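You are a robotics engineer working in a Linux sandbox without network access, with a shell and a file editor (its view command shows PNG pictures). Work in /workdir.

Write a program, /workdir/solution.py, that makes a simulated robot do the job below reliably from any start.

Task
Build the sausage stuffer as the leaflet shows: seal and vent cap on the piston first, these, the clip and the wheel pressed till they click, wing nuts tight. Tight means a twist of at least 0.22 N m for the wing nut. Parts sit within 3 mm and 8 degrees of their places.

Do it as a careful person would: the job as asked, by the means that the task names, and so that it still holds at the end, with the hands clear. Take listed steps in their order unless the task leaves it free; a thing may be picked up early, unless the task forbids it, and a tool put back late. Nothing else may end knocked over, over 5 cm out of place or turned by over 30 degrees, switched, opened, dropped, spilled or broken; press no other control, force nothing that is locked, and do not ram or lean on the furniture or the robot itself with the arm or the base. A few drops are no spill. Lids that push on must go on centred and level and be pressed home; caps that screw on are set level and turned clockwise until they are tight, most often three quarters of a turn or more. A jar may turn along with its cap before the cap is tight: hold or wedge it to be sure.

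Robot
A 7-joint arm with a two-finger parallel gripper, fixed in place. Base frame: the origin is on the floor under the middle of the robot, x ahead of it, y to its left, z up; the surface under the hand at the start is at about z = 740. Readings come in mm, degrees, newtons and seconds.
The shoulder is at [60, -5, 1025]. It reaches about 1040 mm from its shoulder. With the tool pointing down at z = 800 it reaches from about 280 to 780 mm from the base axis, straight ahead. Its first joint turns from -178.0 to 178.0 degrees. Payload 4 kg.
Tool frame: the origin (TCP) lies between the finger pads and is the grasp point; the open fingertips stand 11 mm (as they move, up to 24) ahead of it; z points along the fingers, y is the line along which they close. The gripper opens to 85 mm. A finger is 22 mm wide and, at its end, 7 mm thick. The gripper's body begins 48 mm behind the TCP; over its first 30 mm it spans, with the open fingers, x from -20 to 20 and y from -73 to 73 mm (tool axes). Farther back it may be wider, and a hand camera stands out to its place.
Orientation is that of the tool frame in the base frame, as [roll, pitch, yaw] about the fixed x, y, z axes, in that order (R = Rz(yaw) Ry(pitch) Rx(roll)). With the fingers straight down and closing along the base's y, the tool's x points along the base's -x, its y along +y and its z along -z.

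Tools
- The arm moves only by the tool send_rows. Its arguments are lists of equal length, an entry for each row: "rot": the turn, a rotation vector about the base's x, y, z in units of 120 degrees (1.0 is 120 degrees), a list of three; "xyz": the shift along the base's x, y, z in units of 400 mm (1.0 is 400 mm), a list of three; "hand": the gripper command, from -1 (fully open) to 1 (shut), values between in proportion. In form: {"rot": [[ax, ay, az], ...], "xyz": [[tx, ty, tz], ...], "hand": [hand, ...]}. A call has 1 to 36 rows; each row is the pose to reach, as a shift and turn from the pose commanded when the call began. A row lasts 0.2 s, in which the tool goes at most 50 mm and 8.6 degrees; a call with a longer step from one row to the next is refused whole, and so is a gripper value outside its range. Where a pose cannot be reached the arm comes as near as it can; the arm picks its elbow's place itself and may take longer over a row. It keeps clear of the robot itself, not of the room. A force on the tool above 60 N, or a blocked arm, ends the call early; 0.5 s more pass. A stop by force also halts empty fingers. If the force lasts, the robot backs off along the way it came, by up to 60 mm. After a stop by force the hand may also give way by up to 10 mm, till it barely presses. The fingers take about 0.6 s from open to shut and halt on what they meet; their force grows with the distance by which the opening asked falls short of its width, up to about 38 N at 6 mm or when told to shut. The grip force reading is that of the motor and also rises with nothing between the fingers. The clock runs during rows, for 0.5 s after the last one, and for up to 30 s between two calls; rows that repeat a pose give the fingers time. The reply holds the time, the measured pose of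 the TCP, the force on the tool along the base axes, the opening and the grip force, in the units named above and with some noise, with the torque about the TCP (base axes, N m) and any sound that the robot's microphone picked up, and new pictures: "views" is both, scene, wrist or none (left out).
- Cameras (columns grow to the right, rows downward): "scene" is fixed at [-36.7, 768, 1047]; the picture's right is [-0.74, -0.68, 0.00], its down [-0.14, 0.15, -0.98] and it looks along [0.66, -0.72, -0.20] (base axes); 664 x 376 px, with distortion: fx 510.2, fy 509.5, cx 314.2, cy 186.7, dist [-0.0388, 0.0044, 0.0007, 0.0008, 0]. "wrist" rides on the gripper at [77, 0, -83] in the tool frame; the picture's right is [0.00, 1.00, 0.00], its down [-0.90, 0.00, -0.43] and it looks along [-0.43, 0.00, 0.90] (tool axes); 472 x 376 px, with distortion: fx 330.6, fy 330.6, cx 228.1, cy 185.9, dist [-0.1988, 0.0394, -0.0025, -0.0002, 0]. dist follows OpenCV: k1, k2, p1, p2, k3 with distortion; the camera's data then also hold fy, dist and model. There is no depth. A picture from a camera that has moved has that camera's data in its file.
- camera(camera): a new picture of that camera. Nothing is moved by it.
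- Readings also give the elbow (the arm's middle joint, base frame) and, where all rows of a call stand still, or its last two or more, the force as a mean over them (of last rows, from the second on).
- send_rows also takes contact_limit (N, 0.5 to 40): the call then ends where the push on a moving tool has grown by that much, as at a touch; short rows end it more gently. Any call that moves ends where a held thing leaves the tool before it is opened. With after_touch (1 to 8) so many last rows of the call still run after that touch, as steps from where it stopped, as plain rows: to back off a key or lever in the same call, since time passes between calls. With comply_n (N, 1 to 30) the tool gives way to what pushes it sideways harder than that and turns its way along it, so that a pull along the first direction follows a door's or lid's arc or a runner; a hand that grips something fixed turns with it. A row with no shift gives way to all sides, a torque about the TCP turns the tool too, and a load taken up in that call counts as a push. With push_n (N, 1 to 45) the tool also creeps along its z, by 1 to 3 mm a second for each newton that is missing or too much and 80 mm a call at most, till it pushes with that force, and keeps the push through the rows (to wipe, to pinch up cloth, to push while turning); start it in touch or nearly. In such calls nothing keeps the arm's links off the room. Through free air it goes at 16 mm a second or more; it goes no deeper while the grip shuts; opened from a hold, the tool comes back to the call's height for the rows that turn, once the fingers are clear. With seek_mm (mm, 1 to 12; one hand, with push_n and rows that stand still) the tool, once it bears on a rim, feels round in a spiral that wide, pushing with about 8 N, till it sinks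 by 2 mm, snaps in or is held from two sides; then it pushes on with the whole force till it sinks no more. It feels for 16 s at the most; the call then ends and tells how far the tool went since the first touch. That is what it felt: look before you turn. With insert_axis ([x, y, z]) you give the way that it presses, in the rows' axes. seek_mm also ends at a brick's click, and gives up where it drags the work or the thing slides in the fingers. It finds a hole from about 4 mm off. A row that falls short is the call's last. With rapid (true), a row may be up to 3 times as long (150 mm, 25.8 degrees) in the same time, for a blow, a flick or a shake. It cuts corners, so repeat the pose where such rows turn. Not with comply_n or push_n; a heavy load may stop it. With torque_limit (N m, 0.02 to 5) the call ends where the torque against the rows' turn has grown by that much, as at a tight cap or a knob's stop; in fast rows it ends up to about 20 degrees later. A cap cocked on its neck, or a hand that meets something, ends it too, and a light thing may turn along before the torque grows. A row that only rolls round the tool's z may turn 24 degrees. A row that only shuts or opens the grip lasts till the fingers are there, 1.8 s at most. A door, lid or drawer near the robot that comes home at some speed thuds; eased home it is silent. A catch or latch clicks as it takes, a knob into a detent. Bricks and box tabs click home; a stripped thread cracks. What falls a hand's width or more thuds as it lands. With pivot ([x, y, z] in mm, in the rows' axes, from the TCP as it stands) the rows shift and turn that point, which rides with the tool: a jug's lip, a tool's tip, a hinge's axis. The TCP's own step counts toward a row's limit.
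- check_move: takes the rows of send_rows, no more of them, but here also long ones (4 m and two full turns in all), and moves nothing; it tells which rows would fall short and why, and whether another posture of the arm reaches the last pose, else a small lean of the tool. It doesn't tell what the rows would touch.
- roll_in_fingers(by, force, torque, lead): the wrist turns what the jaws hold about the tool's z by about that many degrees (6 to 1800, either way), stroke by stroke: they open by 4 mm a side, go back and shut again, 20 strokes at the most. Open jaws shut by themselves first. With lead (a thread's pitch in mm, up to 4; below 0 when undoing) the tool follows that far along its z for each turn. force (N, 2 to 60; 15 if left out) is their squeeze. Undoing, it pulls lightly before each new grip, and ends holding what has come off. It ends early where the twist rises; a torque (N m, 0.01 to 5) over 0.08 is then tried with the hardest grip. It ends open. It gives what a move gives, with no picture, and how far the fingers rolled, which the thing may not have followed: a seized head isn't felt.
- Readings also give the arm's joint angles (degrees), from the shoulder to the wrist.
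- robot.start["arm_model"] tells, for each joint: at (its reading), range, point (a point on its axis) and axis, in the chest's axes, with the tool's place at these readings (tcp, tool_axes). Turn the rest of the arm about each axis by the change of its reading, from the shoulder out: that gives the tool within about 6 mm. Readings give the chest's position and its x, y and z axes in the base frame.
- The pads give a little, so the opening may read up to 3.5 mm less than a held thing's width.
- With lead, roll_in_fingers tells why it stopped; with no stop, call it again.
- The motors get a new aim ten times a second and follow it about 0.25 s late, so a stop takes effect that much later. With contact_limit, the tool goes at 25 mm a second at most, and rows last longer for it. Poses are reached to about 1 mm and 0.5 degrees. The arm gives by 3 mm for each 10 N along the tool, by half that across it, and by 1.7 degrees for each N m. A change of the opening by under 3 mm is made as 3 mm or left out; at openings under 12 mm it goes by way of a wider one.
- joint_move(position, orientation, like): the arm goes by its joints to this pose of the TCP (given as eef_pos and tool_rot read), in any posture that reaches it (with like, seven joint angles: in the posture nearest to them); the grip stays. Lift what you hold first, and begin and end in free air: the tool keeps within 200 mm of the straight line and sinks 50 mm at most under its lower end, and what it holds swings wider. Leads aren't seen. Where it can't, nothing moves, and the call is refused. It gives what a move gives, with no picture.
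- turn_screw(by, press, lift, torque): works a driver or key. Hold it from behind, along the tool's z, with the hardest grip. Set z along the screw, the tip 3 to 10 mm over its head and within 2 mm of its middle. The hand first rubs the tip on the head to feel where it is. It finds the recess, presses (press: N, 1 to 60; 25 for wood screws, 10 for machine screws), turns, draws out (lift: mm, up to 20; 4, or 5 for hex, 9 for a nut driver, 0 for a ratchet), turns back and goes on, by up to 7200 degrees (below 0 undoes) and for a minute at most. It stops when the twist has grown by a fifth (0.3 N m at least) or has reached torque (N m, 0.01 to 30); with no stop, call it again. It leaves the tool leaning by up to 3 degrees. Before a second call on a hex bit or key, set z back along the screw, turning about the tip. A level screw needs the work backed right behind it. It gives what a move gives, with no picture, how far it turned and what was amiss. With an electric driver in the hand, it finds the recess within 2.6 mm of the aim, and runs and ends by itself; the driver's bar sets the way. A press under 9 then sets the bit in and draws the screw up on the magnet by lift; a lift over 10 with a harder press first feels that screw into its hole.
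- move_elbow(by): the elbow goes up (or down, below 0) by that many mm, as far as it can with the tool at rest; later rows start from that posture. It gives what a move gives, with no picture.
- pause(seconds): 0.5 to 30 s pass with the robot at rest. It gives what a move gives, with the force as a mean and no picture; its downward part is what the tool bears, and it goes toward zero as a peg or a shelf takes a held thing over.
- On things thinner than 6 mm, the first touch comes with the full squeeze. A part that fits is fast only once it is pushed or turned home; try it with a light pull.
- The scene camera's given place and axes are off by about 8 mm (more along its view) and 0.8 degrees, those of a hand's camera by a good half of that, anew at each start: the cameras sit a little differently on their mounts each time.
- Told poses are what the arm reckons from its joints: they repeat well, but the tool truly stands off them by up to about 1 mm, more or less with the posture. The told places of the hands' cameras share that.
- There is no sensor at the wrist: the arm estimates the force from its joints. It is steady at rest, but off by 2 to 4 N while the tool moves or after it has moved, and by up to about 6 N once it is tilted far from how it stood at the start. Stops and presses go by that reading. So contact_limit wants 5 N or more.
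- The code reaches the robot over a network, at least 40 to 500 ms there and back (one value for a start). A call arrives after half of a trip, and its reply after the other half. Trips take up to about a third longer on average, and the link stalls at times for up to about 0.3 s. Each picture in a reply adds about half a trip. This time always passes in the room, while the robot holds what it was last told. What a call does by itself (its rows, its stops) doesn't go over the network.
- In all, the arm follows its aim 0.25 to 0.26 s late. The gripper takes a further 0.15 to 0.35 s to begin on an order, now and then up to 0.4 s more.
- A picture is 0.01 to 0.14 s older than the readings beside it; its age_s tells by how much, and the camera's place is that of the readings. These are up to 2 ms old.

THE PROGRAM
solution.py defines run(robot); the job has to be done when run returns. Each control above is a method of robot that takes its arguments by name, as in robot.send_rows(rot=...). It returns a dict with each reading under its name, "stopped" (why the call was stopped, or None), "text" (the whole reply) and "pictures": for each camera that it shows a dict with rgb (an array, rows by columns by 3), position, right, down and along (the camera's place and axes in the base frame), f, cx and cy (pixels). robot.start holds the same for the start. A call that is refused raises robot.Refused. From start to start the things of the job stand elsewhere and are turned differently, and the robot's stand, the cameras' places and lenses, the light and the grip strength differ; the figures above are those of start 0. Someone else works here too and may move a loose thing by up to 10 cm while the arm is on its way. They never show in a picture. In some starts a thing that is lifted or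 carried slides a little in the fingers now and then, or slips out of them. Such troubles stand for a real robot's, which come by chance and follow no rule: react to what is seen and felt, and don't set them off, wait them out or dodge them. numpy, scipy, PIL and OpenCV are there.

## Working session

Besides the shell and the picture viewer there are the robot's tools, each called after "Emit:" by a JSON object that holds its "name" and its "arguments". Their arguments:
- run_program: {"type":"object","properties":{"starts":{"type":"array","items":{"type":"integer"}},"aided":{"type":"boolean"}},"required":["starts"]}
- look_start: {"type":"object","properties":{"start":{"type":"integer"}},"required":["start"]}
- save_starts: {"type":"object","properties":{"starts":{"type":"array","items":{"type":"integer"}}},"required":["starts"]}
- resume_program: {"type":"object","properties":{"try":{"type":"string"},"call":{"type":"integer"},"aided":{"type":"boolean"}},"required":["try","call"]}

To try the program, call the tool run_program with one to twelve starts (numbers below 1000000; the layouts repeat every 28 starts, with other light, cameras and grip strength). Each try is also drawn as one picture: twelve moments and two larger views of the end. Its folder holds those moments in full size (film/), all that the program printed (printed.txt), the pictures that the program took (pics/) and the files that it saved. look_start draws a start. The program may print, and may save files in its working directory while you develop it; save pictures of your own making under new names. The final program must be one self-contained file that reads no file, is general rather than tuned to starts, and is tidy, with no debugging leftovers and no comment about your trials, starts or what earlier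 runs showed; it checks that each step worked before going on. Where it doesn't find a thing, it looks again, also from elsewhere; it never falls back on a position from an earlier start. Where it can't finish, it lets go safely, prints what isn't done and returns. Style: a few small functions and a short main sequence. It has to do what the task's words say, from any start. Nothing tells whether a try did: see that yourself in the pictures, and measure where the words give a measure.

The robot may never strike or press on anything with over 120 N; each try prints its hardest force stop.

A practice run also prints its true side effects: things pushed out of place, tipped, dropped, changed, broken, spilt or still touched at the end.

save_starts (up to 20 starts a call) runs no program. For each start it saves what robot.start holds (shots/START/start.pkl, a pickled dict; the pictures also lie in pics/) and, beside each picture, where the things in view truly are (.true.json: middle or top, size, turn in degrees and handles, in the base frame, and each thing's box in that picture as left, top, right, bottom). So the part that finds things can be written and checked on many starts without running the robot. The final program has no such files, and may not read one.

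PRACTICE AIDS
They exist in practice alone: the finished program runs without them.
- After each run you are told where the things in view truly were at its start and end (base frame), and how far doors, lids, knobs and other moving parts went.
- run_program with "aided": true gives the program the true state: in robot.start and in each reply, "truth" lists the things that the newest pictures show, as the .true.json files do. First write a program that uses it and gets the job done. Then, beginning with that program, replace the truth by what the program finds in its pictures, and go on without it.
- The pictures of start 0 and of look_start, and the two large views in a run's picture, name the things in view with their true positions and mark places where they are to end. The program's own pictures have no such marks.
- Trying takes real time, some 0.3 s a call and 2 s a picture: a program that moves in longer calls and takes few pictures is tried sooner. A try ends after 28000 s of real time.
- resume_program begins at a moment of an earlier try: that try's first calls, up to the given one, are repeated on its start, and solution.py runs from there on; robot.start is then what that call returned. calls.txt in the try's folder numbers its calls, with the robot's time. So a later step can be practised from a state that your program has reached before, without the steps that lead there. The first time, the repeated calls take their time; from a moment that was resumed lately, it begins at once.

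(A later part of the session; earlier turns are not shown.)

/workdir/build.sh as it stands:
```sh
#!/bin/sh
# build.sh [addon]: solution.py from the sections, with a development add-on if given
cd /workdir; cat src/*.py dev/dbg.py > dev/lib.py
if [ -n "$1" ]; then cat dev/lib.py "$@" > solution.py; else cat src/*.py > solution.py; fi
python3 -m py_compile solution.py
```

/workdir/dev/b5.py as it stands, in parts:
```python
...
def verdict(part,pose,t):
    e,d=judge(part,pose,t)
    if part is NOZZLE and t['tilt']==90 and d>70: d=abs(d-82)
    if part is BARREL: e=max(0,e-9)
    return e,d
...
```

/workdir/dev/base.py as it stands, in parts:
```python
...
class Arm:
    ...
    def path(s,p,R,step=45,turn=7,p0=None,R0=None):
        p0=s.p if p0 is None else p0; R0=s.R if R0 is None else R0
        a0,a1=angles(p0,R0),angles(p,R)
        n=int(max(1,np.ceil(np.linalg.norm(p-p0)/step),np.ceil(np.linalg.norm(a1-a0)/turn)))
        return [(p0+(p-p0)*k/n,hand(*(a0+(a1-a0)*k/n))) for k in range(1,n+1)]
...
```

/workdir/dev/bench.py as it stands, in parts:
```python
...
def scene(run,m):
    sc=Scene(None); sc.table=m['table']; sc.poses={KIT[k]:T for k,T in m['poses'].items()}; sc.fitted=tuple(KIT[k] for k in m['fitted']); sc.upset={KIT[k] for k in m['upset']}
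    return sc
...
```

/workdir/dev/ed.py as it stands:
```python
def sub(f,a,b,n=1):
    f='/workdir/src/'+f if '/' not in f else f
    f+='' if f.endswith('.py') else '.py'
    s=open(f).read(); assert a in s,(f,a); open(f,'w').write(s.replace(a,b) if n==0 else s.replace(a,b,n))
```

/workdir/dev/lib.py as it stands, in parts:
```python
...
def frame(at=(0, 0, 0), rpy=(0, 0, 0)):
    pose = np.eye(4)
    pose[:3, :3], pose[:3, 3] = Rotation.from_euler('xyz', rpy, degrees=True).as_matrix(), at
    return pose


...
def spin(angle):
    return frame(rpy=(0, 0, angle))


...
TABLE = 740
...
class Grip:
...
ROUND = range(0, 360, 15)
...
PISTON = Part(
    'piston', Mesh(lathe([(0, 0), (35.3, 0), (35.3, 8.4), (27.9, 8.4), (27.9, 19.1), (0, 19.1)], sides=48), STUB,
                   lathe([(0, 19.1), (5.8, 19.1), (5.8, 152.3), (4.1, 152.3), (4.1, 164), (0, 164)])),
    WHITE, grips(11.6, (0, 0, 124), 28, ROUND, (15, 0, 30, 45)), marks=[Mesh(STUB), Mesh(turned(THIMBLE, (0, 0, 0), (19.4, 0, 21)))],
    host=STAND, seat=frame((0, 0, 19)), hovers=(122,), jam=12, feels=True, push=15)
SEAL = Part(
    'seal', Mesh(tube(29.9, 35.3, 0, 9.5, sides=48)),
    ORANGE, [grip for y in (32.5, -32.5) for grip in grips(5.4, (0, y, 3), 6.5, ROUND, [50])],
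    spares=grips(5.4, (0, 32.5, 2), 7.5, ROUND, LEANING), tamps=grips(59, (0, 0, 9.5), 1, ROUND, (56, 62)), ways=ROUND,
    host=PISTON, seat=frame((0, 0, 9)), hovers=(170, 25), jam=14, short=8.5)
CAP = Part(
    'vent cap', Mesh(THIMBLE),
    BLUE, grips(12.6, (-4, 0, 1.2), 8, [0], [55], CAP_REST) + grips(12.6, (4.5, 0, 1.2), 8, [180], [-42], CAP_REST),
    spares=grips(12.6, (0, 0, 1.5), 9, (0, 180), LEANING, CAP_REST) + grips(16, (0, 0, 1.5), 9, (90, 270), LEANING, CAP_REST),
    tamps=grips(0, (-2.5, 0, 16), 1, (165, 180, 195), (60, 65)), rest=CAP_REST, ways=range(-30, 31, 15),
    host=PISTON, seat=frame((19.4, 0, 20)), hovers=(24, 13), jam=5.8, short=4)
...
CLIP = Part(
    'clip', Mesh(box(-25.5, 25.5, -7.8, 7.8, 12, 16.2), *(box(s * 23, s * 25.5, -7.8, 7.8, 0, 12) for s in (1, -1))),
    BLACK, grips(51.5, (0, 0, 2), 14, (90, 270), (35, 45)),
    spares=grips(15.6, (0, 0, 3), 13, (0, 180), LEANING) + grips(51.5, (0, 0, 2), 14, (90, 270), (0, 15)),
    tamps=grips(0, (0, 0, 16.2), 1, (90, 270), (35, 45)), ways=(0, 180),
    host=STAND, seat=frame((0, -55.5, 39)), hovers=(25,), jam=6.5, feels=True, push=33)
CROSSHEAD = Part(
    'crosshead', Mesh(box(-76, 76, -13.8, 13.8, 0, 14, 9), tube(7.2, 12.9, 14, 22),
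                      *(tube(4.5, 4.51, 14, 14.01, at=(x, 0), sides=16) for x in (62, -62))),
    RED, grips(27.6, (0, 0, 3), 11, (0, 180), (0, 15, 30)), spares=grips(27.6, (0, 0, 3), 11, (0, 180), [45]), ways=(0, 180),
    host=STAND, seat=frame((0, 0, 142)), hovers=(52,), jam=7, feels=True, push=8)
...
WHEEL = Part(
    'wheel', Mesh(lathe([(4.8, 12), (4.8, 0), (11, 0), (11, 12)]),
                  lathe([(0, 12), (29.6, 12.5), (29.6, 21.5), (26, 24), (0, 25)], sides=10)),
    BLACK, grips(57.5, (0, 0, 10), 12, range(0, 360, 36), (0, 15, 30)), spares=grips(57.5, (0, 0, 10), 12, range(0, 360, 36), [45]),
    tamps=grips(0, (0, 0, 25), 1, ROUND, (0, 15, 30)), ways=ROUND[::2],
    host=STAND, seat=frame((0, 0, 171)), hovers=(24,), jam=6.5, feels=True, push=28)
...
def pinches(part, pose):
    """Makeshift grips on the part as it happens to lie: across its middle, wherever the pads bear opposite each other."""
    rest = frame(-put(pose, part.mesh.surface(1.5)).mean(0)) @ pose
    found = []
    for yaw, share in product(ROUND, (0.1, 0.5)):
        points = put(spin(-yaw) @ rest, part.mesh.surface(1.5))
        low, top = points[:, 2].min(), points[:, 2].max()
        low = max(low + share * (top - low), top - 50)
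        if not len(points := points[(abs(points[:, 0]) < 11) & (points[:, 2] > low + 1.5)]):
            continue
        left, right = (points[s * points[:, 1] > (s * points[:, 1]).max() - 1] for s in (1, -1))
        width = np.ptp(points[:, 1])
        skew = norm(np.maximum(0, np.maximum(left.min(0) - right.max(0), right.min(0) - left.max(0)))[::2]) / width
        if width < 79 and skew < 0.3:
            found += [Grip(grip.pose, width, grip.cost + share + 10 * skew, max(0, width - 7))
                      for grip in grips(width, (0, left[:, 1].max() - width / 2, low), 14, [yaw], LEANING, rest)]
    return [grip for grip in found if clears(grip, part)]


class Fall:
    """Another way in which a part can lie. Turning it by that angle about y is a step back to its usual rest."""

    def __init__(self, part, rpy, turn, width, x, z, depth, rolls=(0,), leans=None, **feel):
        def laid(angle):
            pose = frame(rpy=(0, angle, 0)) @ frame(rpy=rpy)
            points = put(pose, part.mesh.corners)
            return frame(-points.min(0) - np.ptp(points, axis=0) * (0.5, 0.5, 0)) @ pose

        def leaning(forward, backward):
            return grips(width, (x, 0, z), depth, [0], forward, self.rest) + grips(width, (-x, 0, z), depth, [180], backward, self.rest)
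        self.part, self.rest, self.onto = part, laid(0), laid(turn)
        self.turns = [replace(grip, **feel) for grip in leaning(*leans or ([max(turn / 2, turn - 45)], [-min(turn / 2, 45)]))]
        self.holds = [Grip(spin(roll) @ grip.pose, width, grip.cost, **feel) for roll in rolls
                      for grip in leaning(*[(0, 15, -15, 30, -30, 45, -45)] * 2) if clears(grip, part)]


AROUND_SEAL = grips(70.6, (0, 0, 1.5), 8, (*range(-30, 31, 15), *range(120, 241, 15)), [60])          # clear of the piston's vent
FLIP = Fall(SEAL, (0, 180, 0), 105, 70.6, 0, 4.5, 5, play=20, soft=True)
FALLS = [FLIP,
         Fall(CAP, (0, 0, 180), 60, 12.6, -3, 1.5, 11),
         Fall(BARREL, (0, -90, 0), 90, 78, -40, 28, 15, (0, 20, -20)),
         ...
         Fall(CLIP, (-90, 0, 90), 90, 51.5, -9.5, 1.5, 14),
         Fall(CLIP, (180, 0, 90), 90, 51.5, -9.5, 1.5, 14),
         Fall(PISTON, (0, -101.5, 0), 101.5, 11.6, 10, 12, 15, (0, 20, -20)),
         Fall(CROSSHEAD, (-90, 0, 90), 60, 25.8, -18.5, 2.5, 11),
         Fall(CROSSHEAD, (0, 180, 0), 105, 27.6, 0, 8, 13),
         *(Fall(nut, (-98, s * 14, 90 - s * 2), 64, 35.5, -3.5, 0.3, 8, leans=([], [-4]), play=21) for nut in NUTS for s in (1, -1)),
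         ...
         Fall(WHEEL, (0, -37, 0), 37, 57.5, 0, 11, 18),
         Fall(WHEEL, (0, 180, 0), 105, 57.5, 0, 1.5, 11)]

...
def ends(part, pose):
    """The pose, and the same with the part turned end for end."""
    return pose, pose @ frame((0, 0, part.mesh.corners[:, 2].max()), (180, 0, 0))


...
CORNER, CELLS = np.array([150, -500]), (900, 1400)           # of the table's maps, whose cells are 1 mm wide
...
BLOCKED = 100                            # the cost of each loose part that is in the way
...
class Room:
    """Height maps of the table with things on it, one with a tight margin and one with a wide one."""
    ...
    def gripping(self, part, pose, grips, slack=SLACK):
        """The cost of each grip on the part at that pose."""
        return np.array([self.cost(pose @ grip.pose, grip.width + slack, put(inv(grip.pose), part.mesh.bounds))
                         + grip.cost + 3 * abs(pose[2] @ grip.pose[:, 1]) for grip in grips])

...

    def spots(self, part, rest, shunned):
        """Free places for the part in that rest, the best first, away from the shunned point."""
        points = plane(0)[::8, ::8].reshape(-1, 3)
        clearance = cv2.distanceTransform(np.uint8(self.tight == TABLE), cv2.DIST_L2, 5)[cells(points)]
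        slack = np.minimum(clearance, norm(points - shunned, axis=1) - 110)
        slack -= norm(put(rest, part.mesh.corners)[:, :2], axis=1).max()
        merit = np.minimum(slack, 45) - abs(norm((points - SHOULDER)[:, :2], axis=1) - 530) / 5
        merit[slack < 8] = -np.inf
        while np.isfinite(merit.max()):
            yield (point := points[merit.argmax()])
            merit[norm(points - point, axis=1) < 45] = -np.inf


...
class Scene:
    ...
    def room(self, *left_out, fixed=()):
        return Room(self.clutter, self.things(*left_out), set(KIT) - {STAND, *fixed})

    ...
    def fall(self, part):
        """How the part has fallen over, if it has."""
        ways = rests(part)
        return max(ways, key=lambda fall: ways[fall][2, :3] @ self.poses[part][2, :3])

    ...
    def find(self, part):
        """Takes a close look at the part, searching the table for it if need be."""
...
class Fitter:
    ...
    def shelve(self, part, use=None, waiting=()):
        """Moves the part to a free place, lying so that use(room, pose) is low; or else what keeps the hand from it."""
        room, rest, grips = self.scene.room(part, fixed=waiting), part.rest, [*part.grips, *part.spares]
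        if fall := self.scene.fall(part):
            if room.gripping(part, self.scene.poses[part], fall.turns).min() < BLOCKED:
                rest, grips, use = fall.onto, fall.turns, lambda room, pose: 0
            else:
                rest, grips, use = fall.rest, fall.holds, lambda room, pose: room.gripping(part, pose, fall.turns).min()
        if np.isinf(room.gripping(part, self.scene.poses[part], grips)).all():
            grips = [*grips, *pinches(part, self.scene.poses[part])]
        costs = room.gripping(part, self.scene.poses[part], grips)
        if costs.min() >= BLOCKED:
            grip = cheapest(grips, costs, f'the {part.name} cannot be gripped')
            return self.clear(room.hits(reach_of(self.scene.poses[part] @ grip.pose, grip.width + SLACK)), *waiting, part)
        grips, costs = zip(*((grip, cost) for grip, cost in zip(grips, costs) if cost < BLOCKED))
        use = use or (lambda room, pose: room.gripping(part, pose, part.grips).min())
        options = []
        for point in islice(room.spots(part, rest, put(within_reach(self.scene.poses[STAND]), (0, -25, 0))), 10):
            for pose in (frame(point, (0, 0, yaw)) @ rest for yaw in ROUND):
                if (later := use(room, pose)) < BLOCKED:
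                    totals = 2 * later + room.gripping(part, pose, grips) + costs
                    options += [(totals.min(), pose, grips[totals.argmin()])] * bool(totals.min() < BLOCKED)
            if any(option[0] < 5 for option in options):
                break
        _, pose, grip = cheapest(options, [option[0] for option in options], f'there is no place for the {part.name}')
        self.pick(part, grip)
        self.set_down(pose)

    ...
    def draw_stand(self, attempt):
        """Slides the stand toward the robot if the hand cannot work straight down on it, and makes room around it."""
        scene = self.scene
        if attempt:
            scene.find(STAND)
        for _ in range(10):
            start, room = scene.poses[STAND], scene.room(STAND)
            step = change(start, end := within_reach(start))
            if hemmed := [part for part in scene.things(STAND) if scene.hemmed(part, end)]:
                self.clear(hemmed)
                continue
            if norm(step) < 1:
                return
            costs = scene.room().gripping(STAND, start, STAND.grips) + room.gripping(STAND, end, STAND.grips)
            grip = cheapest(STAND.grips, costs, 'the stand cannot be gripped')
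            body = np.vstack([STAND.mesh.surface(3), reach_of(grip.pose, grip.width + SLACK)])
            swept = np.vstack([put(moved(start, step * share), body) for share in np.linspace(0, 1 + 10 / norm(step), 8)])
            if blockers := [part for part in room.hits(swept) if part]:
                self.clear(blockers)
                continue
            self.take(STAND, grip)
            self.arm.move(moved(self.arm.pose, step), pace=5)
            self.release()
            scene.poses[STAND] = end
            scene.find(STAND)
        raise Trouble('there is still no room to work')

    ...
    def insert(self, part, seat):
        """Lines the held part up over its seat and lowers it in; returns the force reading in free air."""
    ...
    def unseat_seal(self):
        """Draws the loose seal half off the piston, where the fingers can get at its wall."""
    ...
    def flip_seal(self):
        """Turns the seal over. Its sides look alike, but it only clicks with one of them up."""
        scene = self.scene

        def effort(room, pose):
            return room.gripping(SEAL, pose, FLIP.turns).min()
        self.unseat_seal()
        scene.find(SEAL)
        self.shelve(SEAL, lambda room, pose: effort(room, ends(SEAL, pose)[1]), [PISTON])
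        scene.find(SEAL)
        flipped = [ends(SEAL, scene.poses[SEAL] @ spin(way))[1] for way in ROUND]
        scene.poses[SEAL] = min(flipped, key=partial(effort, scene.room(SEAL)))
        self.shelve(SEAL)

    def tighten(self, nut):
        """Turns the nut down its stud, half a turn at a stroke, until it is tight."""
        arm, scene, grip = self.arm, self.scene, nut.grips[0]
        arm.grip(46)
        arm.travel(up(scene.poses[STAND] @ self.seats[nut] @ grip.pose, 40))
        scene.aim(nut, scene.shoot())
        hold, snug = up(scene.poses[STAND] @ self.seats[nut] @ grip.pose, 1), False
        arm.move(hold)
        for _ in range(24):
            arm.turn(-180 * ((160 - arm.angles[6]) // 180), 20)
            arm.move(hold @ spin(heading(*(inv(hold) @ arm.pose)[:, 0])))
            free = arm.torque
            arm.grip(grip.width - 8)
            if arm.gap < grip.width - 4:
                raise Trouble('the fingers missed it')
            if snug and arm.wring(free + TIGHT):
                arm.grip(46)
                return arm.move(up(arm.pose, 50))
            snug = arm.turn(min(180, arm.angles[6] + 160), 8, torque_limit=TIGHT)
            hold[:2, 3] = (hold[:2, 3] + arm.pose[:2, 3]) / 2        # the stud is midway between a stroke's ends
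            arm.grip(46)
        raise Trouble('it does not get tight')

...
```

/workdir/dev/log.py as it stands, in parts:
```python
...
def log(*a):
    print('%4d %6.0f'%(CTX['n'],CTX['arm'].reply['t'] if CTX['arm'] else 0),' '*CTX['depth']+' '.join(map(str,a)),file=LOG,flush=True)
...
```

```bash
cd /workdir; cat > dev/e_.py <<'EOF'
from ed import sub
sub('c_parts', '''    """Another way in which a part can lie. Turning it by that angle about y is a step back to its usual rest."""

    def __init__(self, part, rpy, turn, width, x, z, depth, rolls=(0,), leans=None, **feel):
''', '''    """Another way in which a part can lie. Turning it by that angle about y is a step back to its usual rest.
    Twins are the turns about its own axis that leave it lying just the same."""

    def __init__(self, part, rpy, turn, width, x, z, depth, rolls=(0,), twins=(0,), leans=None, **feel):
''')
sub('c_parts', "self.part, self.rest, self.onto = part, laid(0), laid(turn)", "self.part, self.rest, self.onto, self.twins = part, laid(0), laid(turn), twins")
sub('c_parts', "0, 4.5, 5, play=20, soft=True)", "0, 4.5, 5, twins=ROUND, play=20, soft=True)")
sub('c_parts', "Fall(CAP, (0, 0, 180), 60, 12.6, -3, 1.5, 11)", "Fall(CAP, (0, 0, 180), 60, 12.6, -3, 1.5, 11, twins=ROUND)")
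sub('c_parts', "Fall(CLIP, (180, 0, 90), 90, 51.5, -9.5, 1.5, 14)", "Fall(CLIP, (180, 0, 90), 90, 51.5, -9.5, 1.5, 14, twins=(0, 180))")
sub('c_parts', "Fall(CROSSHEAD, (0, 180, 0), 105, 27.6, 0, 8, 13)", "Fall(CROSSHEAD, (0, 180, 0), 105, 27.6, 0, 8, 13, twins=(0, 180))")
sub('c_parts', "Fall(WHEEL, (0, 180, 0), 105, 57.5, 0, 1.5, 11)", "Fall(WHEEL, (0, 180, 0), 105, 57.5, 0, 1.5, 11, twins=range(0, 360, 36))")
sub('c_parts', '''            found += [Grip(grip.pose, width, grip.cost + share + 10 * skew, max(0, width - 7))
                      for grip in grips(''', '''            found += [Grip(grip.pose @ frame(rpy=(roll, 0, 0)), width, grip.cost + share + 10 * skew, max(0, width - 7))
                      for roll in (0, 12, -12) for grip in grips(''')
sub('h_fitter', '''            if room.gripping(part, self.scene.poses[part], fall.turns).min() < BLOCKED:
                rest, grips, use = fall.onto, fall.turns, lambda room, pose: 0
            else:
                rest, grips, use = fall.rest, fall.holds, lambda room, pose: room.gripping(part, pose, fall.turns).min()
''', '''            twin = min((self.scene.poses[part] @ spin(angle) for angle in fall.twins), key=partial(Room.turning, room, fall))
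            if room.turning(fall, twin) < BLOCKED:
                self.scene.poses[part], rest, grips, use = twin, fall.onto, fall.turns, lambda room, pose: 0
            else:
                rest, grips, use = fall.rest, fall.holds, lambda room, pose: room.turning(fall, pose)
''')
sub('h_fitter', "key=partial(Room.turning, room, fall)", "key=partial(room.turning, fall)")
sub('f_plan', '''    def spots(self''', '''    def turning(self, fall, pose):
        return self.gripping(fall.part, pose, fall.turns).min()

    def spots(self''')
s=open('/workdir/src/h_fitter.py').read()
a=s.index("        scene = self.scene\n\n        def effort"); b=s.index("    def tighten(")
s=s[:a]+'''        self.unseat_seal()
        self.scene.find(SEAL)
        self.shelve(SEAL, lambda room, pose: room.turning(FLIP, ends(SEAL, pose)[1]), [PISTON])
        self.scene.find(SEAL)
        self.scene.poses[SEAL] = ends(SEAL, self.scene.poses[SEAL])[1]
        self.shelve(SEAL)

'''+s[b:]
open('/workdir/src/h_fitter.py','w').write(s)
EOF
cd dev; python3 e_.py; cd ..; cat dev/drop.py; ./build.sh dev/log.py; python3 -c "
import sys; sys.path.insert(0,'dev')
from lib import *
import time
t=time.time(); print(len(pinches(CROSSHEAD,frame((789,-26,762),(180,0,90)))),time.time()-t)
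r=Room(np.full(CELLS,TABLE,np.float32),{},())
P=frame((789,-26,762),(180,0,90)); g=pinches(CROSSHEAD,P); print(np.sort(r.gripping(CROSSHEAD,P,g))[:5])
P=frame((800,-26,740),(0,0,90)); g=pinches(CROSSHEAD,P); print(np.sort(r.gripping(CROSSHEAD,P,g))[:5])
"; awk 'length>135' src/*
```

```text
# ======== let go of each part once on its way, to practise getting it back
DROPPED=set(); SKIP=(); _ins=Fitter.insert
def insert(self,part,seat):
    arm,sc=self.arm,self.scene
    if part in DROPPED or part.name in SKIP: return _ins(self,part,seat)
    DROPPED.add(part); f=0 if RNG.random()<.45 else RNG.uniform(.1,.9)
    if f==0: arm.move(drawn_in(up(arm.pose,RNG.uniform(110,170)))); on=np.array([0,0,90.,0,0,0])
    else:
        arm.rise(); end=drawn_in(cruising(up(sc.poses[part.host]@seat@inv(self.held),part.hovers[0]),arm.load))
        now=arm.angles; then=now+f*(joints(end)-now); hops=int(np.max(np.abs(then-now)/(45,35,60,45,50,40,170)))+1
        for q in np.linspace(now,then,hops+1)[1:]: arm.hop(arm.aloft(q),q)
        on=change(arm.pose,end)*(1,1,0,0,0,0); on*=min(1,60/norm(on))
    on=change(arm.pose,drawn_in(moved(arm.pose,on))); arm.load=None; arm.opening=min(85,arm.gap+6)
    arm.rows(np.outer([1,2,3,3,3],on)/3); log('DROPPED',brief(part),'%.2f'%f,fmt(arm.pose))
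    raise Trouble('let go')
Fitter.insert=insert
Fitter.tighten=lambda self,nut:None
def run(robot):
    global RNG
    RNG=np.random.default_rng(SEED+int(robot.start['eef_pos'][0]*10+robot.start['truth'][0]['centre'][1]))
    fitter=Fitter(Counted(robot))
    steps=[(p.name,partial(fitter.mount,p)) for p in KIT[1:]]; steps.insert(2,('stand',fitter.draw_stand)); steps.insert(0,('find',fitter.scene.begin))
    out=[]
    try:
        for name,step in steps:
            log('=====',name); n=CTX['n']; whys=[]
            for attempt in range(5):
                try:
                    if attempt: fitter.recover()
                    step(attempt); break
                except (Trouble,robot.Refused) as e:
                    if str(e)!='let go': whys.append(str(e))
            else:
                print('FAILED',name,n,whys)
                if name in ('seal','barrel','piston','crosshead','find','stand'): break
                try: fitter.recover()
                except Trouble: pass
                continue
            out.append('%s %d%s'%(name,CTX['n']-n,whys or ''))
    except Enough: print('cut')
    print('; '.join(out))
SEED=1; LIMIT=2600
36 0.056201934814453125
[1.7773706  1.7773706  2.12367183 2.50108053 2.54017655]
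[inf inf inf inf inf]
    ways = [np.array([swing, lean, 0, bend, -heading(*side * rest[:, 2]), side * tilt, heading(*side * rest[2, :2])]) for side in (1, -1)]
                      for roll in (0, 12, -12) for grip in grips(width, (0, left[:, 1].max() - width / 2, low), 14, [yaw], LEANING, rest)]
            return grips(width, (x, 0, z), depth, [0], forward, self.rest) + grips(width, (-x, 0, z), depth, [180], backward, self.rest)
```

```bash
cd /workdir; mkdir -p old/src_056; cp src/* old/src_056/; ./build.sh dev/log.py; cat > dev/verdict.py <<'EOF'
# verdict.py RUN: what the logs of a batch tell
import sys,glob,re
for d in sorted(glob.glob('/workdir/runs/%s_*'%sys.argv[1]),key=lambda d:int(d.split('start')[1])):
    L=open(d+'/log.txt').read().split('\n')
    print(d.split('/')[-1],L[-2].split()[0],L[-2].split()[-1],'|',' '.join('%s:%s'%(l.split()[0],l.split('TROUBLE')[1].split(' gap')[0]) for l in L if 'TROUBLE' in l)[:400])
EOF
```

```text
(no output)
```

Emit:
{"name": "run_program", "arguments": {"starts": [110,111,112,113,114,115,116,117,118,119,120,121], "aided": true}}

```text
start 110: the program ran to its end; ended at 1971 s after 854 calls; force stops 0; side effects: none; picture: runs/056_start110/film.png
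truly, at the start (base frame, mm): stuffer stand middle [570.0, 300.0, 824.0], turned -89.0 degrees; stuffer barrel middle [591.0, 490.0, 797.0], turned -57.0 degrees; stuffing nozzle middle [427.0, 413.0, 751.0], turned -110.0 degrees; stuffer piston middle [598.0, 112.0, 822.0], turned -136.0 degrees; stuffer crosshead middle [480.0, 113.0, 751.0], turned -132.0 degrees; nozzle clip middle [361.0, 498.0, 748.0], turned 38.0 degrees; piston seal middle [501.0, 567.0, 745.0], turned -25.0 degrees; vent cap middle [576.0, 20.0, 746.0], turned -162.0 degrees; wing nut middle [363.0, 310.0, 750.0], turned 101.0 degrees; wing nut middle [359.0, 84.0, 750.0], turned 71.0 degrees; hand wheel middle [706.0, 20.0, 752.0], turned 103.0 degrees; yellow sprouting tier middle [431.0, -134.0, 761.0], turned 61.0 degrees
truly, at the end (base frame, mm): stuffer stand middle [570.0, 300.0, 824.0], turned -89.0 degrees; stuffer barrel middle [574.0, 300.0, 811.0], turned -88.0 degrees; stuffing nozzle middle [492.0, 298.0, 771.0], turned -89.0 degrees; stuffer piston middle [578.0, 300.0, 841.0], turned -88.0 degrees; stuffer crosshead middle [579.0, 300.0, 893.0], turned -89.0 degrees; nozzle clip middle [524.0, 299.0, 788.0], turned -89.0 degrees; piston seal middle [578.0, 300.0, 773.0], turned -59.0 degrees; vent cap middle [579.0, 280.0, 787.0], turned -78.0 degrees; wing nut middle [581.0, 238.0, 906.0], turned 102.0 degrees; wing nut middle [578.0, 362.0, 906.0], turned 99.0 degrees; hand wheel middle [578.0, 300.0, 924.0], turned -118.0 degrees; leaflet middle [818.0, 303.0, 873.0], turned -89.0 degrees
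Trying to fit the barrel: it slipped out of the fingers.
The sausage stuffer is built.

start 111: the program ran to its end; ended at 2026 s after 1011 calls; force stops 0; side effects: none; picture: runs/056_start111/film.png
truly, at the start (base frame, mm): stuffer stand middle [612.0, 355.0, 824.0], turned -99.0 degrees; stuffer barrel middle [660.0, 596.0, 797.0], turned -72.0 degrees; stuffing nozzle middle [438.0, 423.0, 751.0], turned -68.0 degrees; stuffer piston middle [434.0, 281.0, 822.0], turned -147.0 degrees; stuffer crosshead middle [443.0, 119.0, 751.0], turned 120.0 degrees; nozzle clip middle [443.0, 605.0, 748.0], turned -110.0 degrees; piston seal middle [492.0, 540.0, 745.0], turned -42.0 degrees; vent cap middle [585.0, 94.0, 746.0], turned -16.0 degrees; wing nut middle [401.0, 509.0, 750.0], turned 56.0 degrees; wing nut middle [361.0, 437.0, 750.0], turned -59.0 degrees; hand wheel middle [678.0, 123.0, 752.0], turned -102.0 degrees; yellow sprouting tier middle [466.0, -98.0, 761.0], turned 61.0 degrees; orange sprouting tier middle [641.0, -123.0, 761.0], turned 11.0 degrees
truly, at the end (base frame, mm): stuffer stand middle [577.0, 335.0, 824.0], turned -94.0 degrees; stuffer barrel middle [580.0, 335.0, 811.0], turned -91.0 degrees; stuffing nozzle middle [499.0, 341.0, 771.0], turned -94.0 degrees; stuffer piston middle [585.0, 335.0, 841.0], turned -93.0 degrees; stuffer crosshead middle [585.0, 335.0, 893.0], turned -94.0 degrees; nozzle clip middle [530.0, 338.0, 788.0], turned -94.0 degrees; piston seal middle [585.0, 335.0, 773.0], turned -51.0 degrees; vent cap middle [584.0, 315.0, 787.0], turned -69.0 degrees; wing nut middle [582.0, 273.0, 906.0], turned 101.0 degrees; wing nut middle [589.0, 397.0, 906.0], turned -85.0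 degrees; hand wheel middle [585.0, 335.0, 924.0], turned -179.0 degrees; leaflet middle [854.0, 339.0, 873.0], turned -89.0 degrees
Trying to fit the vent cap: it slipped out of the fingers.
Trying to fit the vent cap: it slipped out of the fingers.
Trying to fit the piston: it slipped out of the fingers.
The sausage stuffer is built.

start 112: the program ran to its end; ended at 1535 s after 792 calls; force stops 0; side effects: none; picture: runs/056_start112/film.png
truly, at the start (base frame, mm): stuffer stand middle [606.0, 194.0, 824.0], turned -89.0 degrees; stuffer barrel middle [619.0, 444.0, 797.0], turned 85.0 degrees; stuffing nozzle middle [432.0, 255.0, 751.0], turned -78.0 degrees; stuffer piston middle [647.0, 24.0, 822.0], turned -140.0 degrees; stuffer crosshead middle [460.0, -1.0, 751.0], turned -132.0 degrees; nozzle clip middle [374.0, 342.0, 748.0], turned 55.0 degrees; piston seal middle [530.0, 352.0, 745.0], turned -66.0 degrees; vent cap middle [535.0, -75.0, 746.0], turned -151.0 degrees; wing nut middle [432.0, 155.0, 750.0], turned 88.0 degrees; wing nut middle [376.0, 202.0, 750.0], turned -103.0 degrees; hand wheel middle [567.0, -19.0, 752.0], turned 125.0 degrees
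truly, at the end (base frame, mm): stuffer stand middle [606.0, 194.0, 824.0], turned -89.0 degrees; stuffer barrel middle [609.0, 193.0, 811.0], turned -92.0 degrees; stuffing nozzle middle [528.0, 193.0, 771.0], turned -89.0 degrees; stuffer piston middle [614.0, 193.0, 841.0], turned -89.0 degrees; stuffer crosshead middle [615.0, 194.0, 893.0], turned -90.0 degrees; nozzle clip middle [559.0, 193.0, 788.0], turned 90.0 degrees; piston seal middle [614.0, 193.0, 773.0], turned -7.0 degrees; vent cap middle [615.0, 174.0, 787.0], turned -84.0 degrees; wing nut middle [615.0, 132.0, 906.0], turned -78.0 degrees; wing nut middle [614.0, 256.0, 906.0], turned -80.0 degrees; hand wheel middle [615.0, 193.0, 924.0], turned -137.0 degrees; leaflet middle [853.0, 197.0, 873.0], turned -89.0 degrees
The sausage stuffer is built.

start 113: the program ran to its end; ended at 1349 s after 738 calls; force stops 0; side effects: none; picture: runs/056_start113/film.png
truly, at the start (base frame, mm): stuffer stand middle [688.0, 218.0, 824.0], turned -69.0 degrees; stuffer barrel middle [750.0, 424.0, 797.0], turned 149.0 degrees; stuffing nozzle middle [506.0, 274.0, 751.0], turned -87.0 degrees; stuffer piston middle [718.0, 34.0, 822.0], turned -149.0 degrees; stuffer crosshead middle [532.0, 83.0, 751.0], turned -153.0 degrees; nozzle clip middle [464.0, 339.0, 748.0], turned -99.0 degrees; piston seal middle [587.0, 456.0, 745.0], turned 134.0 degrees; vent cap middle [780.0, -46.0, 746.0], turned 12.0 degrees; wing nut middle [478.0, 147.0, 750.0], turned -74.0 degrees; wing nut middle [436.0, -52.0, 750.0], turned -23.0 degrees; hand wheel middle [604.0, -2.0, 752.0], turned 9.0 degrees; yellow sprouting tier middle [537.0, -240.0, 761.0], turned 61.0 degrees; orange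 sprouting tier middle [712.0, -264.0, 761.0], turned 11.0 degrees
truly, at the end (base frame, mm): stuffer stand middle [649.0, 206.0, 824.0], turned -69.0 degrees; stuffer barrel middle [651.0, 207.0, 811.0], turned -69.0 degrees; stuffing nozzle middle [576.0, 177.0, 771.0], turned -69.0 degrees; stuffer piston middle [656.0, 209.0, 841.0], turned -69.0 degrees; stuffer crosshead middle [657.0, 209.0, 893.0], turned -69.0 degrees; nozzle clip middle [605.0, 189.0, 788.0], turned -69.0 degrees; piston seal middle [656.0, 209.0, 773.0], turned -177.0 degrees; vent cap middle [663.0, 191.0, 787.0], turned -54.0 degrees; wing nut middle [680.0, 151.0, 906.0], turned 107.0 degrees; wing nut middle [635.0, 267.0, 906.0], turned 104.0 degrees; hand wheel middle [656.0, 209.0, 924.0], turned -9.0 degrees; leaflet middle [924.0, 197.0, 873.0], turned -89.0 degrees
The sausage stuffer is built.

start 114: the program ran to its end; ended at 2190 s after 981 calls; force stops 0; side effects: none; picture: runs/056_start114/film.png
truly, at the start (base frame, mm): stuffer stand middle [570.0, 229.0, 824.0], turned -89.0 degrees; stuffer barrel middle [622.0, 481.0, 797.0], turned -168.0 degrees; stuffing nozzle middle [434.0, 299.0, 751.0], turned -60.0 degrees; stuffer piston middle [665.0, -61.0, 822.0], turned -70.0 degrees; stuffer crosshead middle [477.0, 76.0, 751.0], turned 160.0 degrees; nozzle clip middle [345.0, 500.0, 748.0], turned 170.0 degrees; piston seal middle [463.0, 414.0, 745.0], turned 154.0 degrees; vent cap middle [352.0, 53.0, 746.0], turned 95.0 degrees; wing nut middle [395.0, -58.0, 750.0], turned 76.0 degrees; wing nut middle [341.0, 221.0, 750.0], turned -134.0 degrees; hand wheel middle [550.0, -95.0, 752.0], turned 28.0 degrees; leaflet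 middle [818.0, 233.0, 873.0], turned -89.0 degrees
truly, at the end (base frame, mm): stuffer stand middle [571.0, 229.0, 824.0], turned -89.0 degrees; stuffer barrel middle [574.0, 229.0, 811.0], turned -88.0 degrees; stuffing nozzle middle [493.0, 228.0, 771.0], turned 91.0 degrees; stuffer piston middle [579.0, 229.0, 841.0], turned -90.0 degrees; stuffer crosshead middle [581.0, 230.0, 893.0], turned -89.0 degrees; nozzle clip middle [525.0, 228.0, 788.0], turned 90.0 degrees; piston seal middle [579.0, 229.0, 773.0], turned 85.0 degrees; vent cap middle [579.0, 210.0, 787.0], turned -109.0 degrees; wing nut middle [579.0, 291.0, 906.0], turned -11.0 degrees; wing nut middle [581.0, 167.0, 906.0], turned 102.0 degrees; hand wheel middle [580.0, 230.0, 924.0], turned 46.0 degrees; leaflet middle [818.0, 233.0, 873.0], turned -89.0 degrees
Trying to fit the seal: it has not clicked.
Trying to fit the vent cap: it is not on its seat.
Trying to fit the nozzle: it slipped out of the fingers.
The sausage stuffer is built.

start 115: the program ran to its end; ended at 2129 s after 1069 calls; force stops 0; side effects: none; picture: runs/056_start115/film.png
truly, at the start (base frame, mm): stuffer stand middle [606.0, 264.0, 824.0], turned -89.0 degrees; stuffer barrel middle [588.0, 437.0, 797.0], turned -29.0 degrees; stuffing nozzle middle [459.0, 368.0, 751.0], turned -95.0 degrees; stuffer piston middle [658.0, 76.0, 822.0], turned -151.0 degrees; stuffer crosshead middle [503.0, 89.0, 751.0], turned 54.0 degrees; nozzle clip middle [673.0, 508.0, 748.0], turned -167.0 degrees; piston seal middle [411.0, 469.0, 745.0], turned -8.0 degrees; vent cap middle [386.0, -56.0, 746.0], turned 164.0 degrees; wing nut middle [378.0, 223.0, 750.0], turned -104.0 degrees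; wing nut middle [412.0, 167.0, 750.0], turned 107.0 degrees; hand wheel middle [531.0, -10.0, 752.0], turned 39.0 degrees; yellow sprouting tier middle [466.0, -169.0, 761.0], turned 61.0 degrees; orange sprouting tier middle [641.0, -193.0, 761.0], turned 11.0 degrees; siphon cap middle [488.0, -307.0, 751.0], turned -89.0 degrees; wooden lid knob middle [418.0, -323.0, 754.0], turned -89.0 degrees; sprouter catch bowl middle [614.0, -365.0, 765.0], turned -89.0 degrees
truly, at the end (base frame, mm): stuffer stand middle [606.0, 264.0, 824.0], turned -89.0 degrees; stuffer barrel middle [610.0, 265.0, 811.0], turned -89.0 degrees; stuffing nozzle middle [528.0, 263.0, 771.0], turned -89.0 degrees; stuffer piston middle [616.0, 265.0, 841.0], turned -87.0 degrees; stuffer crosshead middle [616.0, 265.0, 893.0], turned 91.0 degrees; nozzle clip middle [560.0, 264.0, 788.0], turned 91.0 degrees; piston seal middle [616.0, 265.0, 773.0], turned 21.0 degrees; vent cap middle [617.0, 246.0, 787.0], turned -91.0 degrees; wing nut middle [614.0, 326.0, 906.0], turned -174.0 degrees; wing nut middle [616.0, 202.0, 906.0], turned -75.0 degrees; hand wheel middle [616.0, 265.0, 924.0], turned 100.0 degrees; leaflet middle [853.0, 268.0, 873.0], turned -89.0 degrees
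Trying to fit the barrel: it does not go in.
Trying to fit the barrel: it slipped out of the fingers.
Trying to fit the crosshead: it slipped out of the fingers.
The sausage stuffer is built.

start 116: the program ran to its end; ended at 1808 s after 823 calls; force stops 0; side effects: none; picture: runs/056_start116/film.png
truly, at the start (base frame, mm): stuffer stand middle [537.0, 257.0, 824.0], turned -85.0 degrees; stuffer barrel middle [559.0, 513.0, 797.0], turned -140.0 degrees; stuffing nozzle middle [395.0, 337.0, 751.0], turned -87.0 degrees; stuffer piston middle [469.0, 30.0, 822.0], turned 25.0 degrees; stuffer crosshead middle [371.0, 70.0, 751.0], turned -119.0 degrees; nozzle clip middle [363.0, 397.0, 748.0], turned 48.0 degrees; piston seal middle [481.0, 440.0, 745.0], turned 13.0 degrees; vent cap middle [630.0, 78.0, 746.0], turned -150.0 degrees; wing nut middle [312.0, 507.0, 750.0], turned 105.0 degrees; wing nut middle [303.0, 237.0, 750.0], turned 54.0 degrees; hand wheel middle [320.0, -68.0, 752.0], turned 98.0 degrees
truly, at the end (base frame, mm): stuffer stand middle [537.0, 257.0, 824.0], turned -85.0 degrees; stuffer barrel middle [541.0, 257.0, 811.0], turned -86.0 degrees; stuffing nozzle middle [459.0, 251.0, 771.0], turned -85.0 degrees; stuffer piston middle [546.0, 258.0, 841.0], turned -85.0 degrees; stuffer crosshead middle [547.0, 257.0, 893.0], turned -85.0 degrees; nozzle clip middle [491.0, 253.0, 788.0], turned -85.0 degrees; piston seal middle [546.0, 258.0, 773.0], turned -168.0 degrees; vent cap middle [548.0, 238.0, 787.0], turned -71.0 degrees; wing nut middle [541.0, 319.0, 906.0], turned 99.0 degrees; wing nut middle [552.0, 196.0, 906.0], turned -78.0 degrees; hand wheel middle [546.0, 258.0, 924.0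], turned -26.0 degrees; leaflet middle [783.0, 268.0, 873.0], turned -89.0 degrees
The sausage stuffer is built.

start 117: the program ran to its end; ended at 1591 s after 717 calls; force stops 0; side effects: none; picture: runs/056_start117/film.png
truly, at the start (base frame, mm): stuffer stand middle [642.0, 224.0, 824.0], turned -64.0 degrees; stuffer barrel middle [673.0, 435.0, 797.0], turned -150.0 degrees; stuffing nozzle middle [521.0, 303.0, 751.0], turned -57.0 degrees; stuffer piston middle [569.0, 49.0, 822.0], turned 44.0 degrees; stuffer crosshead middle [485.0, 107.0, 751.0], turned 30.0 degrees; nozzle clip middle [440.0, 414.0, 748.0], turned -132.0 degrees; piston seal middle [531.0, 453.0, 745.0], turned 34.0 degrees; vent cap middle [451.0, -5.0, 746.0], turned -66.0 degrees; wing nut middle [486.0, 398.0, 750.0], turned 131.0 degrees; wing nut middle [445.0, 225.0, 750.0], turned 84.0 degrees; hand wheel middle [661.0, -24.0, 752.0], turned 133.0 degrees
truly, at the end (base frame, mm): stuffer stand middle [642.0, 224.0, 824.0], turned -64.0 degrees; stuffer barrel middle [645.0, 226.0, 811.0], turned -65.0 degrees; stuffing nozzle middle [571.0, 190.0, 771.0], turned -64.0 degrees; stuffer piston middle [650.0, 228.0, 841.0], turned -62.0 degrees; stuffer crosshead middle [649.0, 228.0, 893.0], turned 116.0 degrees; nozzle clip middle [600.0, 204.0, 788.0], turned -64.0 degrees; piston seal middle [651.0, 229.0, 773.0], turned -86.0 degrees; vent cap middle [660.0, 211.0, 787.0], turned -89.0 degrees; wing nut middle [623.0, 284.0, 906.0], turned -176.0 degrees; wing nut middle [677.0, 172.0, 906.0], turned 3.0 degrees; hand wheel middle [650.0, 228.0, 924.0], turned -114.0 degrees; leaflet middle [889.0, 233.0, 873.0], turned -89.0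 degrees
The sausage stuffer is built.

start 118: the program ran to its end; ended at 1967 s after 895 calls; force stops 0; side effects: none; picture: runs/056_start118/film.png
truly, at the start (base frame, mm): stuffer stand middle [598.0, 317.0, 824.0], turned -117.0 degrees; stuffer barrel middle [643.0, 524.0, 797.0], turned -48.0 degrees; stuffing nozzle middle [445.0, 473.0, 751.0], turned -71.0 degrees; stuffer piston middle [654.0, 154.0, 822.0], turned -134.0 degrees; stuffer crosshead middle [536.0, 122.0, 751.0], turned -77.0 degrees; nozzle clip middle [420.0, 588.0, 748.0], turned -108.0 degrees; piston seal middle [561.0, 614.0, 745.0], turned -19.0 degrees; vent cap middle [419.0, 216.0, 746.0], turned -156.0 degrees; wing nut middle [484.0, 547.0, 750.0], turned 9.0 degrees; wing nut middle [583.0, 14.0, 750.0], turned -166.0 degrees; hand wheel middle [403.0, 292.0, 752.0], turned -169.0 degrees
truly, at the end (base frame, mm): stuffer stand middle [579.0, 309.0, 824.0], turned -114.0 degrees; stuffer barrel middle [583.0, 308.0, 811.0], turned -114.0 degrees; stuffing nozzle middle [508.0, 341.0, 771.0], turned -114.0 degrees; stuffer piston middle [587.0, 305.0, 841.0], turned -114.0 degrees; stuffer crosshead middle [588.0, 306.0, 893.0], turned -114.0 degrees; nozzle clip middle [537.0, 328.0, 788.0], turned -114.0 degrees; piston seal middle [587.0, 305.0, 773.0], turned -15.0 degrees; vent cap middle [579.0, 287.0, 787.0], turned -73.0 degrees; wing nut middle [613.0, 362.0, 906.0], turned 103.0 degrees; wing nut middle [562.0, 249.0, 906.0], turned 104.0 degrees; hand wheel middle [587.0, 305.0, 924.0], turned 149.0 degrees; leaflet middle [853.0, 339.0, 873.0], turned -89.0 degrees
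Trying to fit the vent cap: the vent cap is not where it was.
The sausage stuffer is built.

start 119: the program ran to its end; ended at 1765 s after 869 calls; force stops 0; side effects: none; picture: runs/056_start119/film.png
truly, at the start (base frame, mm): stuffer stand middle [686.0, 175.0, 824.0], turned -108.0 degrees; stuffer barrel middle [732.0, 442.0, 797.0], turned 159.0 degrees; stuffing nozzle middle [497.0, 232.0, 751.0], turned -69.0 degrees; stuffer piston middle [502.0, 87.0, 822.0], turned 70.0 degrees; stuffer crosshead middle [501.0, -39.0, 751.0], turned -132.0 degrees; nozzle clip middle [526.0, 327.0, 748.0], turned 46.0 degrees; piston seal middle [609.0, 378.0, 745.0], turned -111.0 degrees; vent cap middle [427.0, 148.0, 746.0], turned 17.0 degrees; wing nut middle [512.0, 464.0, 750.0], turned 91.0 degrees; wing nut middle [601.0, -72.0, 750.0], turned -73.0 degrees; hand wheel middle [643.0, -126.0, 752.0], turned -54.0 degrees; yellow sprouting tier middle [537.0, -240.0, 761.0], turned 61.0 degrees; orange sprouting tier middle [712.0, -264.0, 761.0], turned 11.0 degrees; siphon cap middle [559.0, -378.0, 751.0], turned -89.0 degrees; wooden lid knob middle [489.0, -394.0, 754.0], turned -89.0 degrees; siphon cap middle [560.0, -438.0, 751.0], turned -89.0 degrees
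truly, at the end (base frame, mm): stuffer stand middle [656.0, 169.0, 824.0], turned -106.0 degrees; stuffer barrel middle [659.0, 169.0, 811.0], turned -105.0 degrees; stuffing nozzle middle [581.0, 190.0, 771.0], turned -106.0 degrees; stuffer piston middle [664.0, 168.0, 841.0], turned -107.0 degrees; stuffer crosshead middle [664.0, 167.0, 893.0], turned 74.0 degrees; nozzle clip middle [611.0, 182.0, 788.0], turned 74.0 degrees; piston seal middle [664.0, 168.0, 773.0], turned 5.0 degrees; vent cap middle [658.0, 149.0, 787.0], turned -70.0 degrees; wing nut middle [682.0, 226.0, 906.0], turned 105.0 degrees; wing nut middle [647.0, 107.0, 906.0], turned -81.0 degrees; hand wheel middle [664.0, 168.0, 924.0], turned -118.0 degrees; leaflet middle [924.0, 197.0, 873.0], turned -89.0 degrees
Trying to fit the vent cap: the vent cap is not where it was.
The sausage stuffer is built.

start 120: the program ran to its end; ended at 1745 s after 800 calls; force stops 0; side effects: none; picture: runs/056_start120/film.png
truly, at the start (base frame, mm): stuffer stand middle [577.0, 356.0, 824.0], turned -100.0 degrees; stuffer barrel middle [566.0, 596.0, 797.0], turned 3.0 degrees; stuffing nozzle middle [426.0, 408.0, 751.0], turned -65.0 degrees; stuffer piston middle [415.0, 105.0, 822.0], turned 55.0 degrees; stuffer crosshead middle [660.0, 160.0, 751.0], turned 144.0 degrees; nozzle clip middle [394.0, 502.0, 748.0], turned -42.0 degrees; piston seal middle [408.0, 260.0, 745.0], turned -86.0 degrees; vent cap middle [336.0, 62.0, 746.0], turned -162.0 degrees; wing nut middle [369.0, 357.0, 750.0], turned -83.0 degrees; wing nut middle [483.0, 187.0, 750.0], turned 43.0 degrees; hand wheel middle [564.0, 123.0, 752.0], turned -141.0 degrees
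truly, at the end (base frame, mm): stuffer stand middle [561.0, 348.0, 824.0], turned -99.0 degrees; stuffer barrel middle [564.0, 347.0, 811.0], turned -98.0 degrees; stuffing nozzle middle [483.0, 360.0, 771.0], turned -99.0 degrees; stuffer piston middle [568.0, 347.0, 841.0], turned -100.0 degrees; stuffer crosshead middle [569.0, 347.0, 893.0], turned -99.0 degrees; nozzle clip middle [515.0, 355.0, 788.0], turned -99.0 degrees; piston seal middle [568.0, 347.0, 773.0], turned 38.0 degrees; vent cap middle [565.0, 327.0, 787.0], turned -68.0 degrees; wing nut middle [560.0, 285.0, 906.0], turned -92.0 degrees; wing nut middle [579.0, 408.0, 906.0], turned 86.0 degrees; hand wheel middle [568.0, 347.0, 924.0], turned -4.0 degrees; leaflet middle [818.0, 374.0, 873.0], turned -89.0 degrees
The sausage stuffer is built.

start 121: the program ran to its end; ended at 1659 s after 842 calls; force stops 0; side effects: none; picture: runs/056_start121/film.png
truly, at the start (base frame, mm): stuffer stand middle [641.0, 300.0, 824.0], turned -89.0 degrees; stuffer barrel middle [736.0, 548.0, 797.0], turned -129.0 degrees; stuffing nozzle middle [542.0, 444.0, 751.0], turned -89.0 degrees; stuffer piston middle [566.0, 84.0, 822.0], turned -48.0 degrees; stuffer crosshead middle [481.0, 142.0, 751.0], turned -114.0 degrees; nozzle clip middle [451.0, 481.0, 748.0], turned 115.0 degrees; piston seal middle [491.0, 564.0, 745.0], turned 92.0 degrees; vent cap middle [770.0, 71.0, 746.0], turned 143.0 degrees; wing nut middle [455.0, 259.0, 750.0], turned 47.0 degrees; wing nut middle [398.0, 178.0, 750.0], turned -14.0 degrees; hand wheel middle [638.0, 31.0, 752.0], turned 48.0 degrees; yellow sprouting tier middle [502.0, -134.0, 761.0], turned 61.0 degrees; orange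 sprouting tier middle [677.0, -158.0, 761.0], turned 11.0 degrees; siphon cap middle [524.0, -272.0, 751.0], turned -89.0 degrees; wooden lid knob middle [454.0, -288.0, 754.0], turned -89.0 degrees
truly, at the end (base frame, mm): stuffer stand middle [612.0, 288.0, 824.0], turned -88.0 degrees; stuffer barrel middle [616.0, 288.0, 811.0], turned -88.0 degrees; stuffing nozzle middle [534.0, 285.0, 771.0], turned -88.0 degrees; stuffer piston middle [622.0, 289.0, 841.0], turned -89.0 degrees; stuffer crosshead middle [621.0, 289.0, 893.0], turned -88.0 degrees; nozzle clip middle [566.0, 286.0, 788.0], turned 92.0 degrees; piston seal middle [622.0, 289.0, 773.0], turned -29.0 degrees; vent cap middle [622.0, 270.0, 787.0], turned -114.0 degrees; wing nut middle [624.0, 226.0, 906.0], turned 85.0 degrees; wing nut middle [619.0, 350.0, 906.0], turned 14.0 degrees; hand wheel middle [622.0, 289.0, 924.0], turned 80.0 degrees; leaflet middle [889.0, 304.0, 873.0], turned -89.0 degrees
The sausage stuffer is built.
```

```bash
cd /workdir; cat build.sh; wc -l src/*.py; ls runs | tail -15; python3 dev/verdict.py 056
```

```text
#!/bin/sh
# build.sh [addon]: solution.py from the sections, with a development add-on if given
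cd /workdir; cat src/*.py dev/dbg.py > dev/lib.py
if [ -n "$1" ]; then cat dev/lib.py "$@" > solution.py; else cat src/*.py > solution.py; fi
python3 -m py_compile solution.py
  148 src/a_geometry.py
  191 src/b_robot.py
  201 src/c_parts.py
  207 src/d_vision.py
   63 src/e_search.py
  102 src/f_plan.py
  213 src/g_scene.py
  289 src/h_fitter.py
   26 src/i_main.py
 1440 total
055_start20
055_start5
055_start8
056_start110
056_start111
056_start112
056_start113
056_start114
056_start115
056_start116
056_start117
056_start118
056_start119
056_start120
056_start121
056_start110 854 166 | 307: it slipped out of the fingers
056_start111 1011 133 | 179: it slipped out of the fingers 223: it slipped out of the fingers 641: it slipped out of the fingers
056_start112 792 64 | 
056_start113 738 67 | 
056_start114 981 94 | 120: it has not clicked 352: it is not on its seat 448: it slipped out of the fingers
056_start115 1069 182 | 395: it does not go in 433: it slipped out of the fingers 715: it slipped out of the fingers
056_start116 823 67 | 
056_start117 717 68 | 
056_start118 895 81 | 216: the vent cap is not where it was
056_start119 869 77 | 153: the vent cap is not where it was
056_start120 800 75 | 
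056_start121 842 74 | 
```

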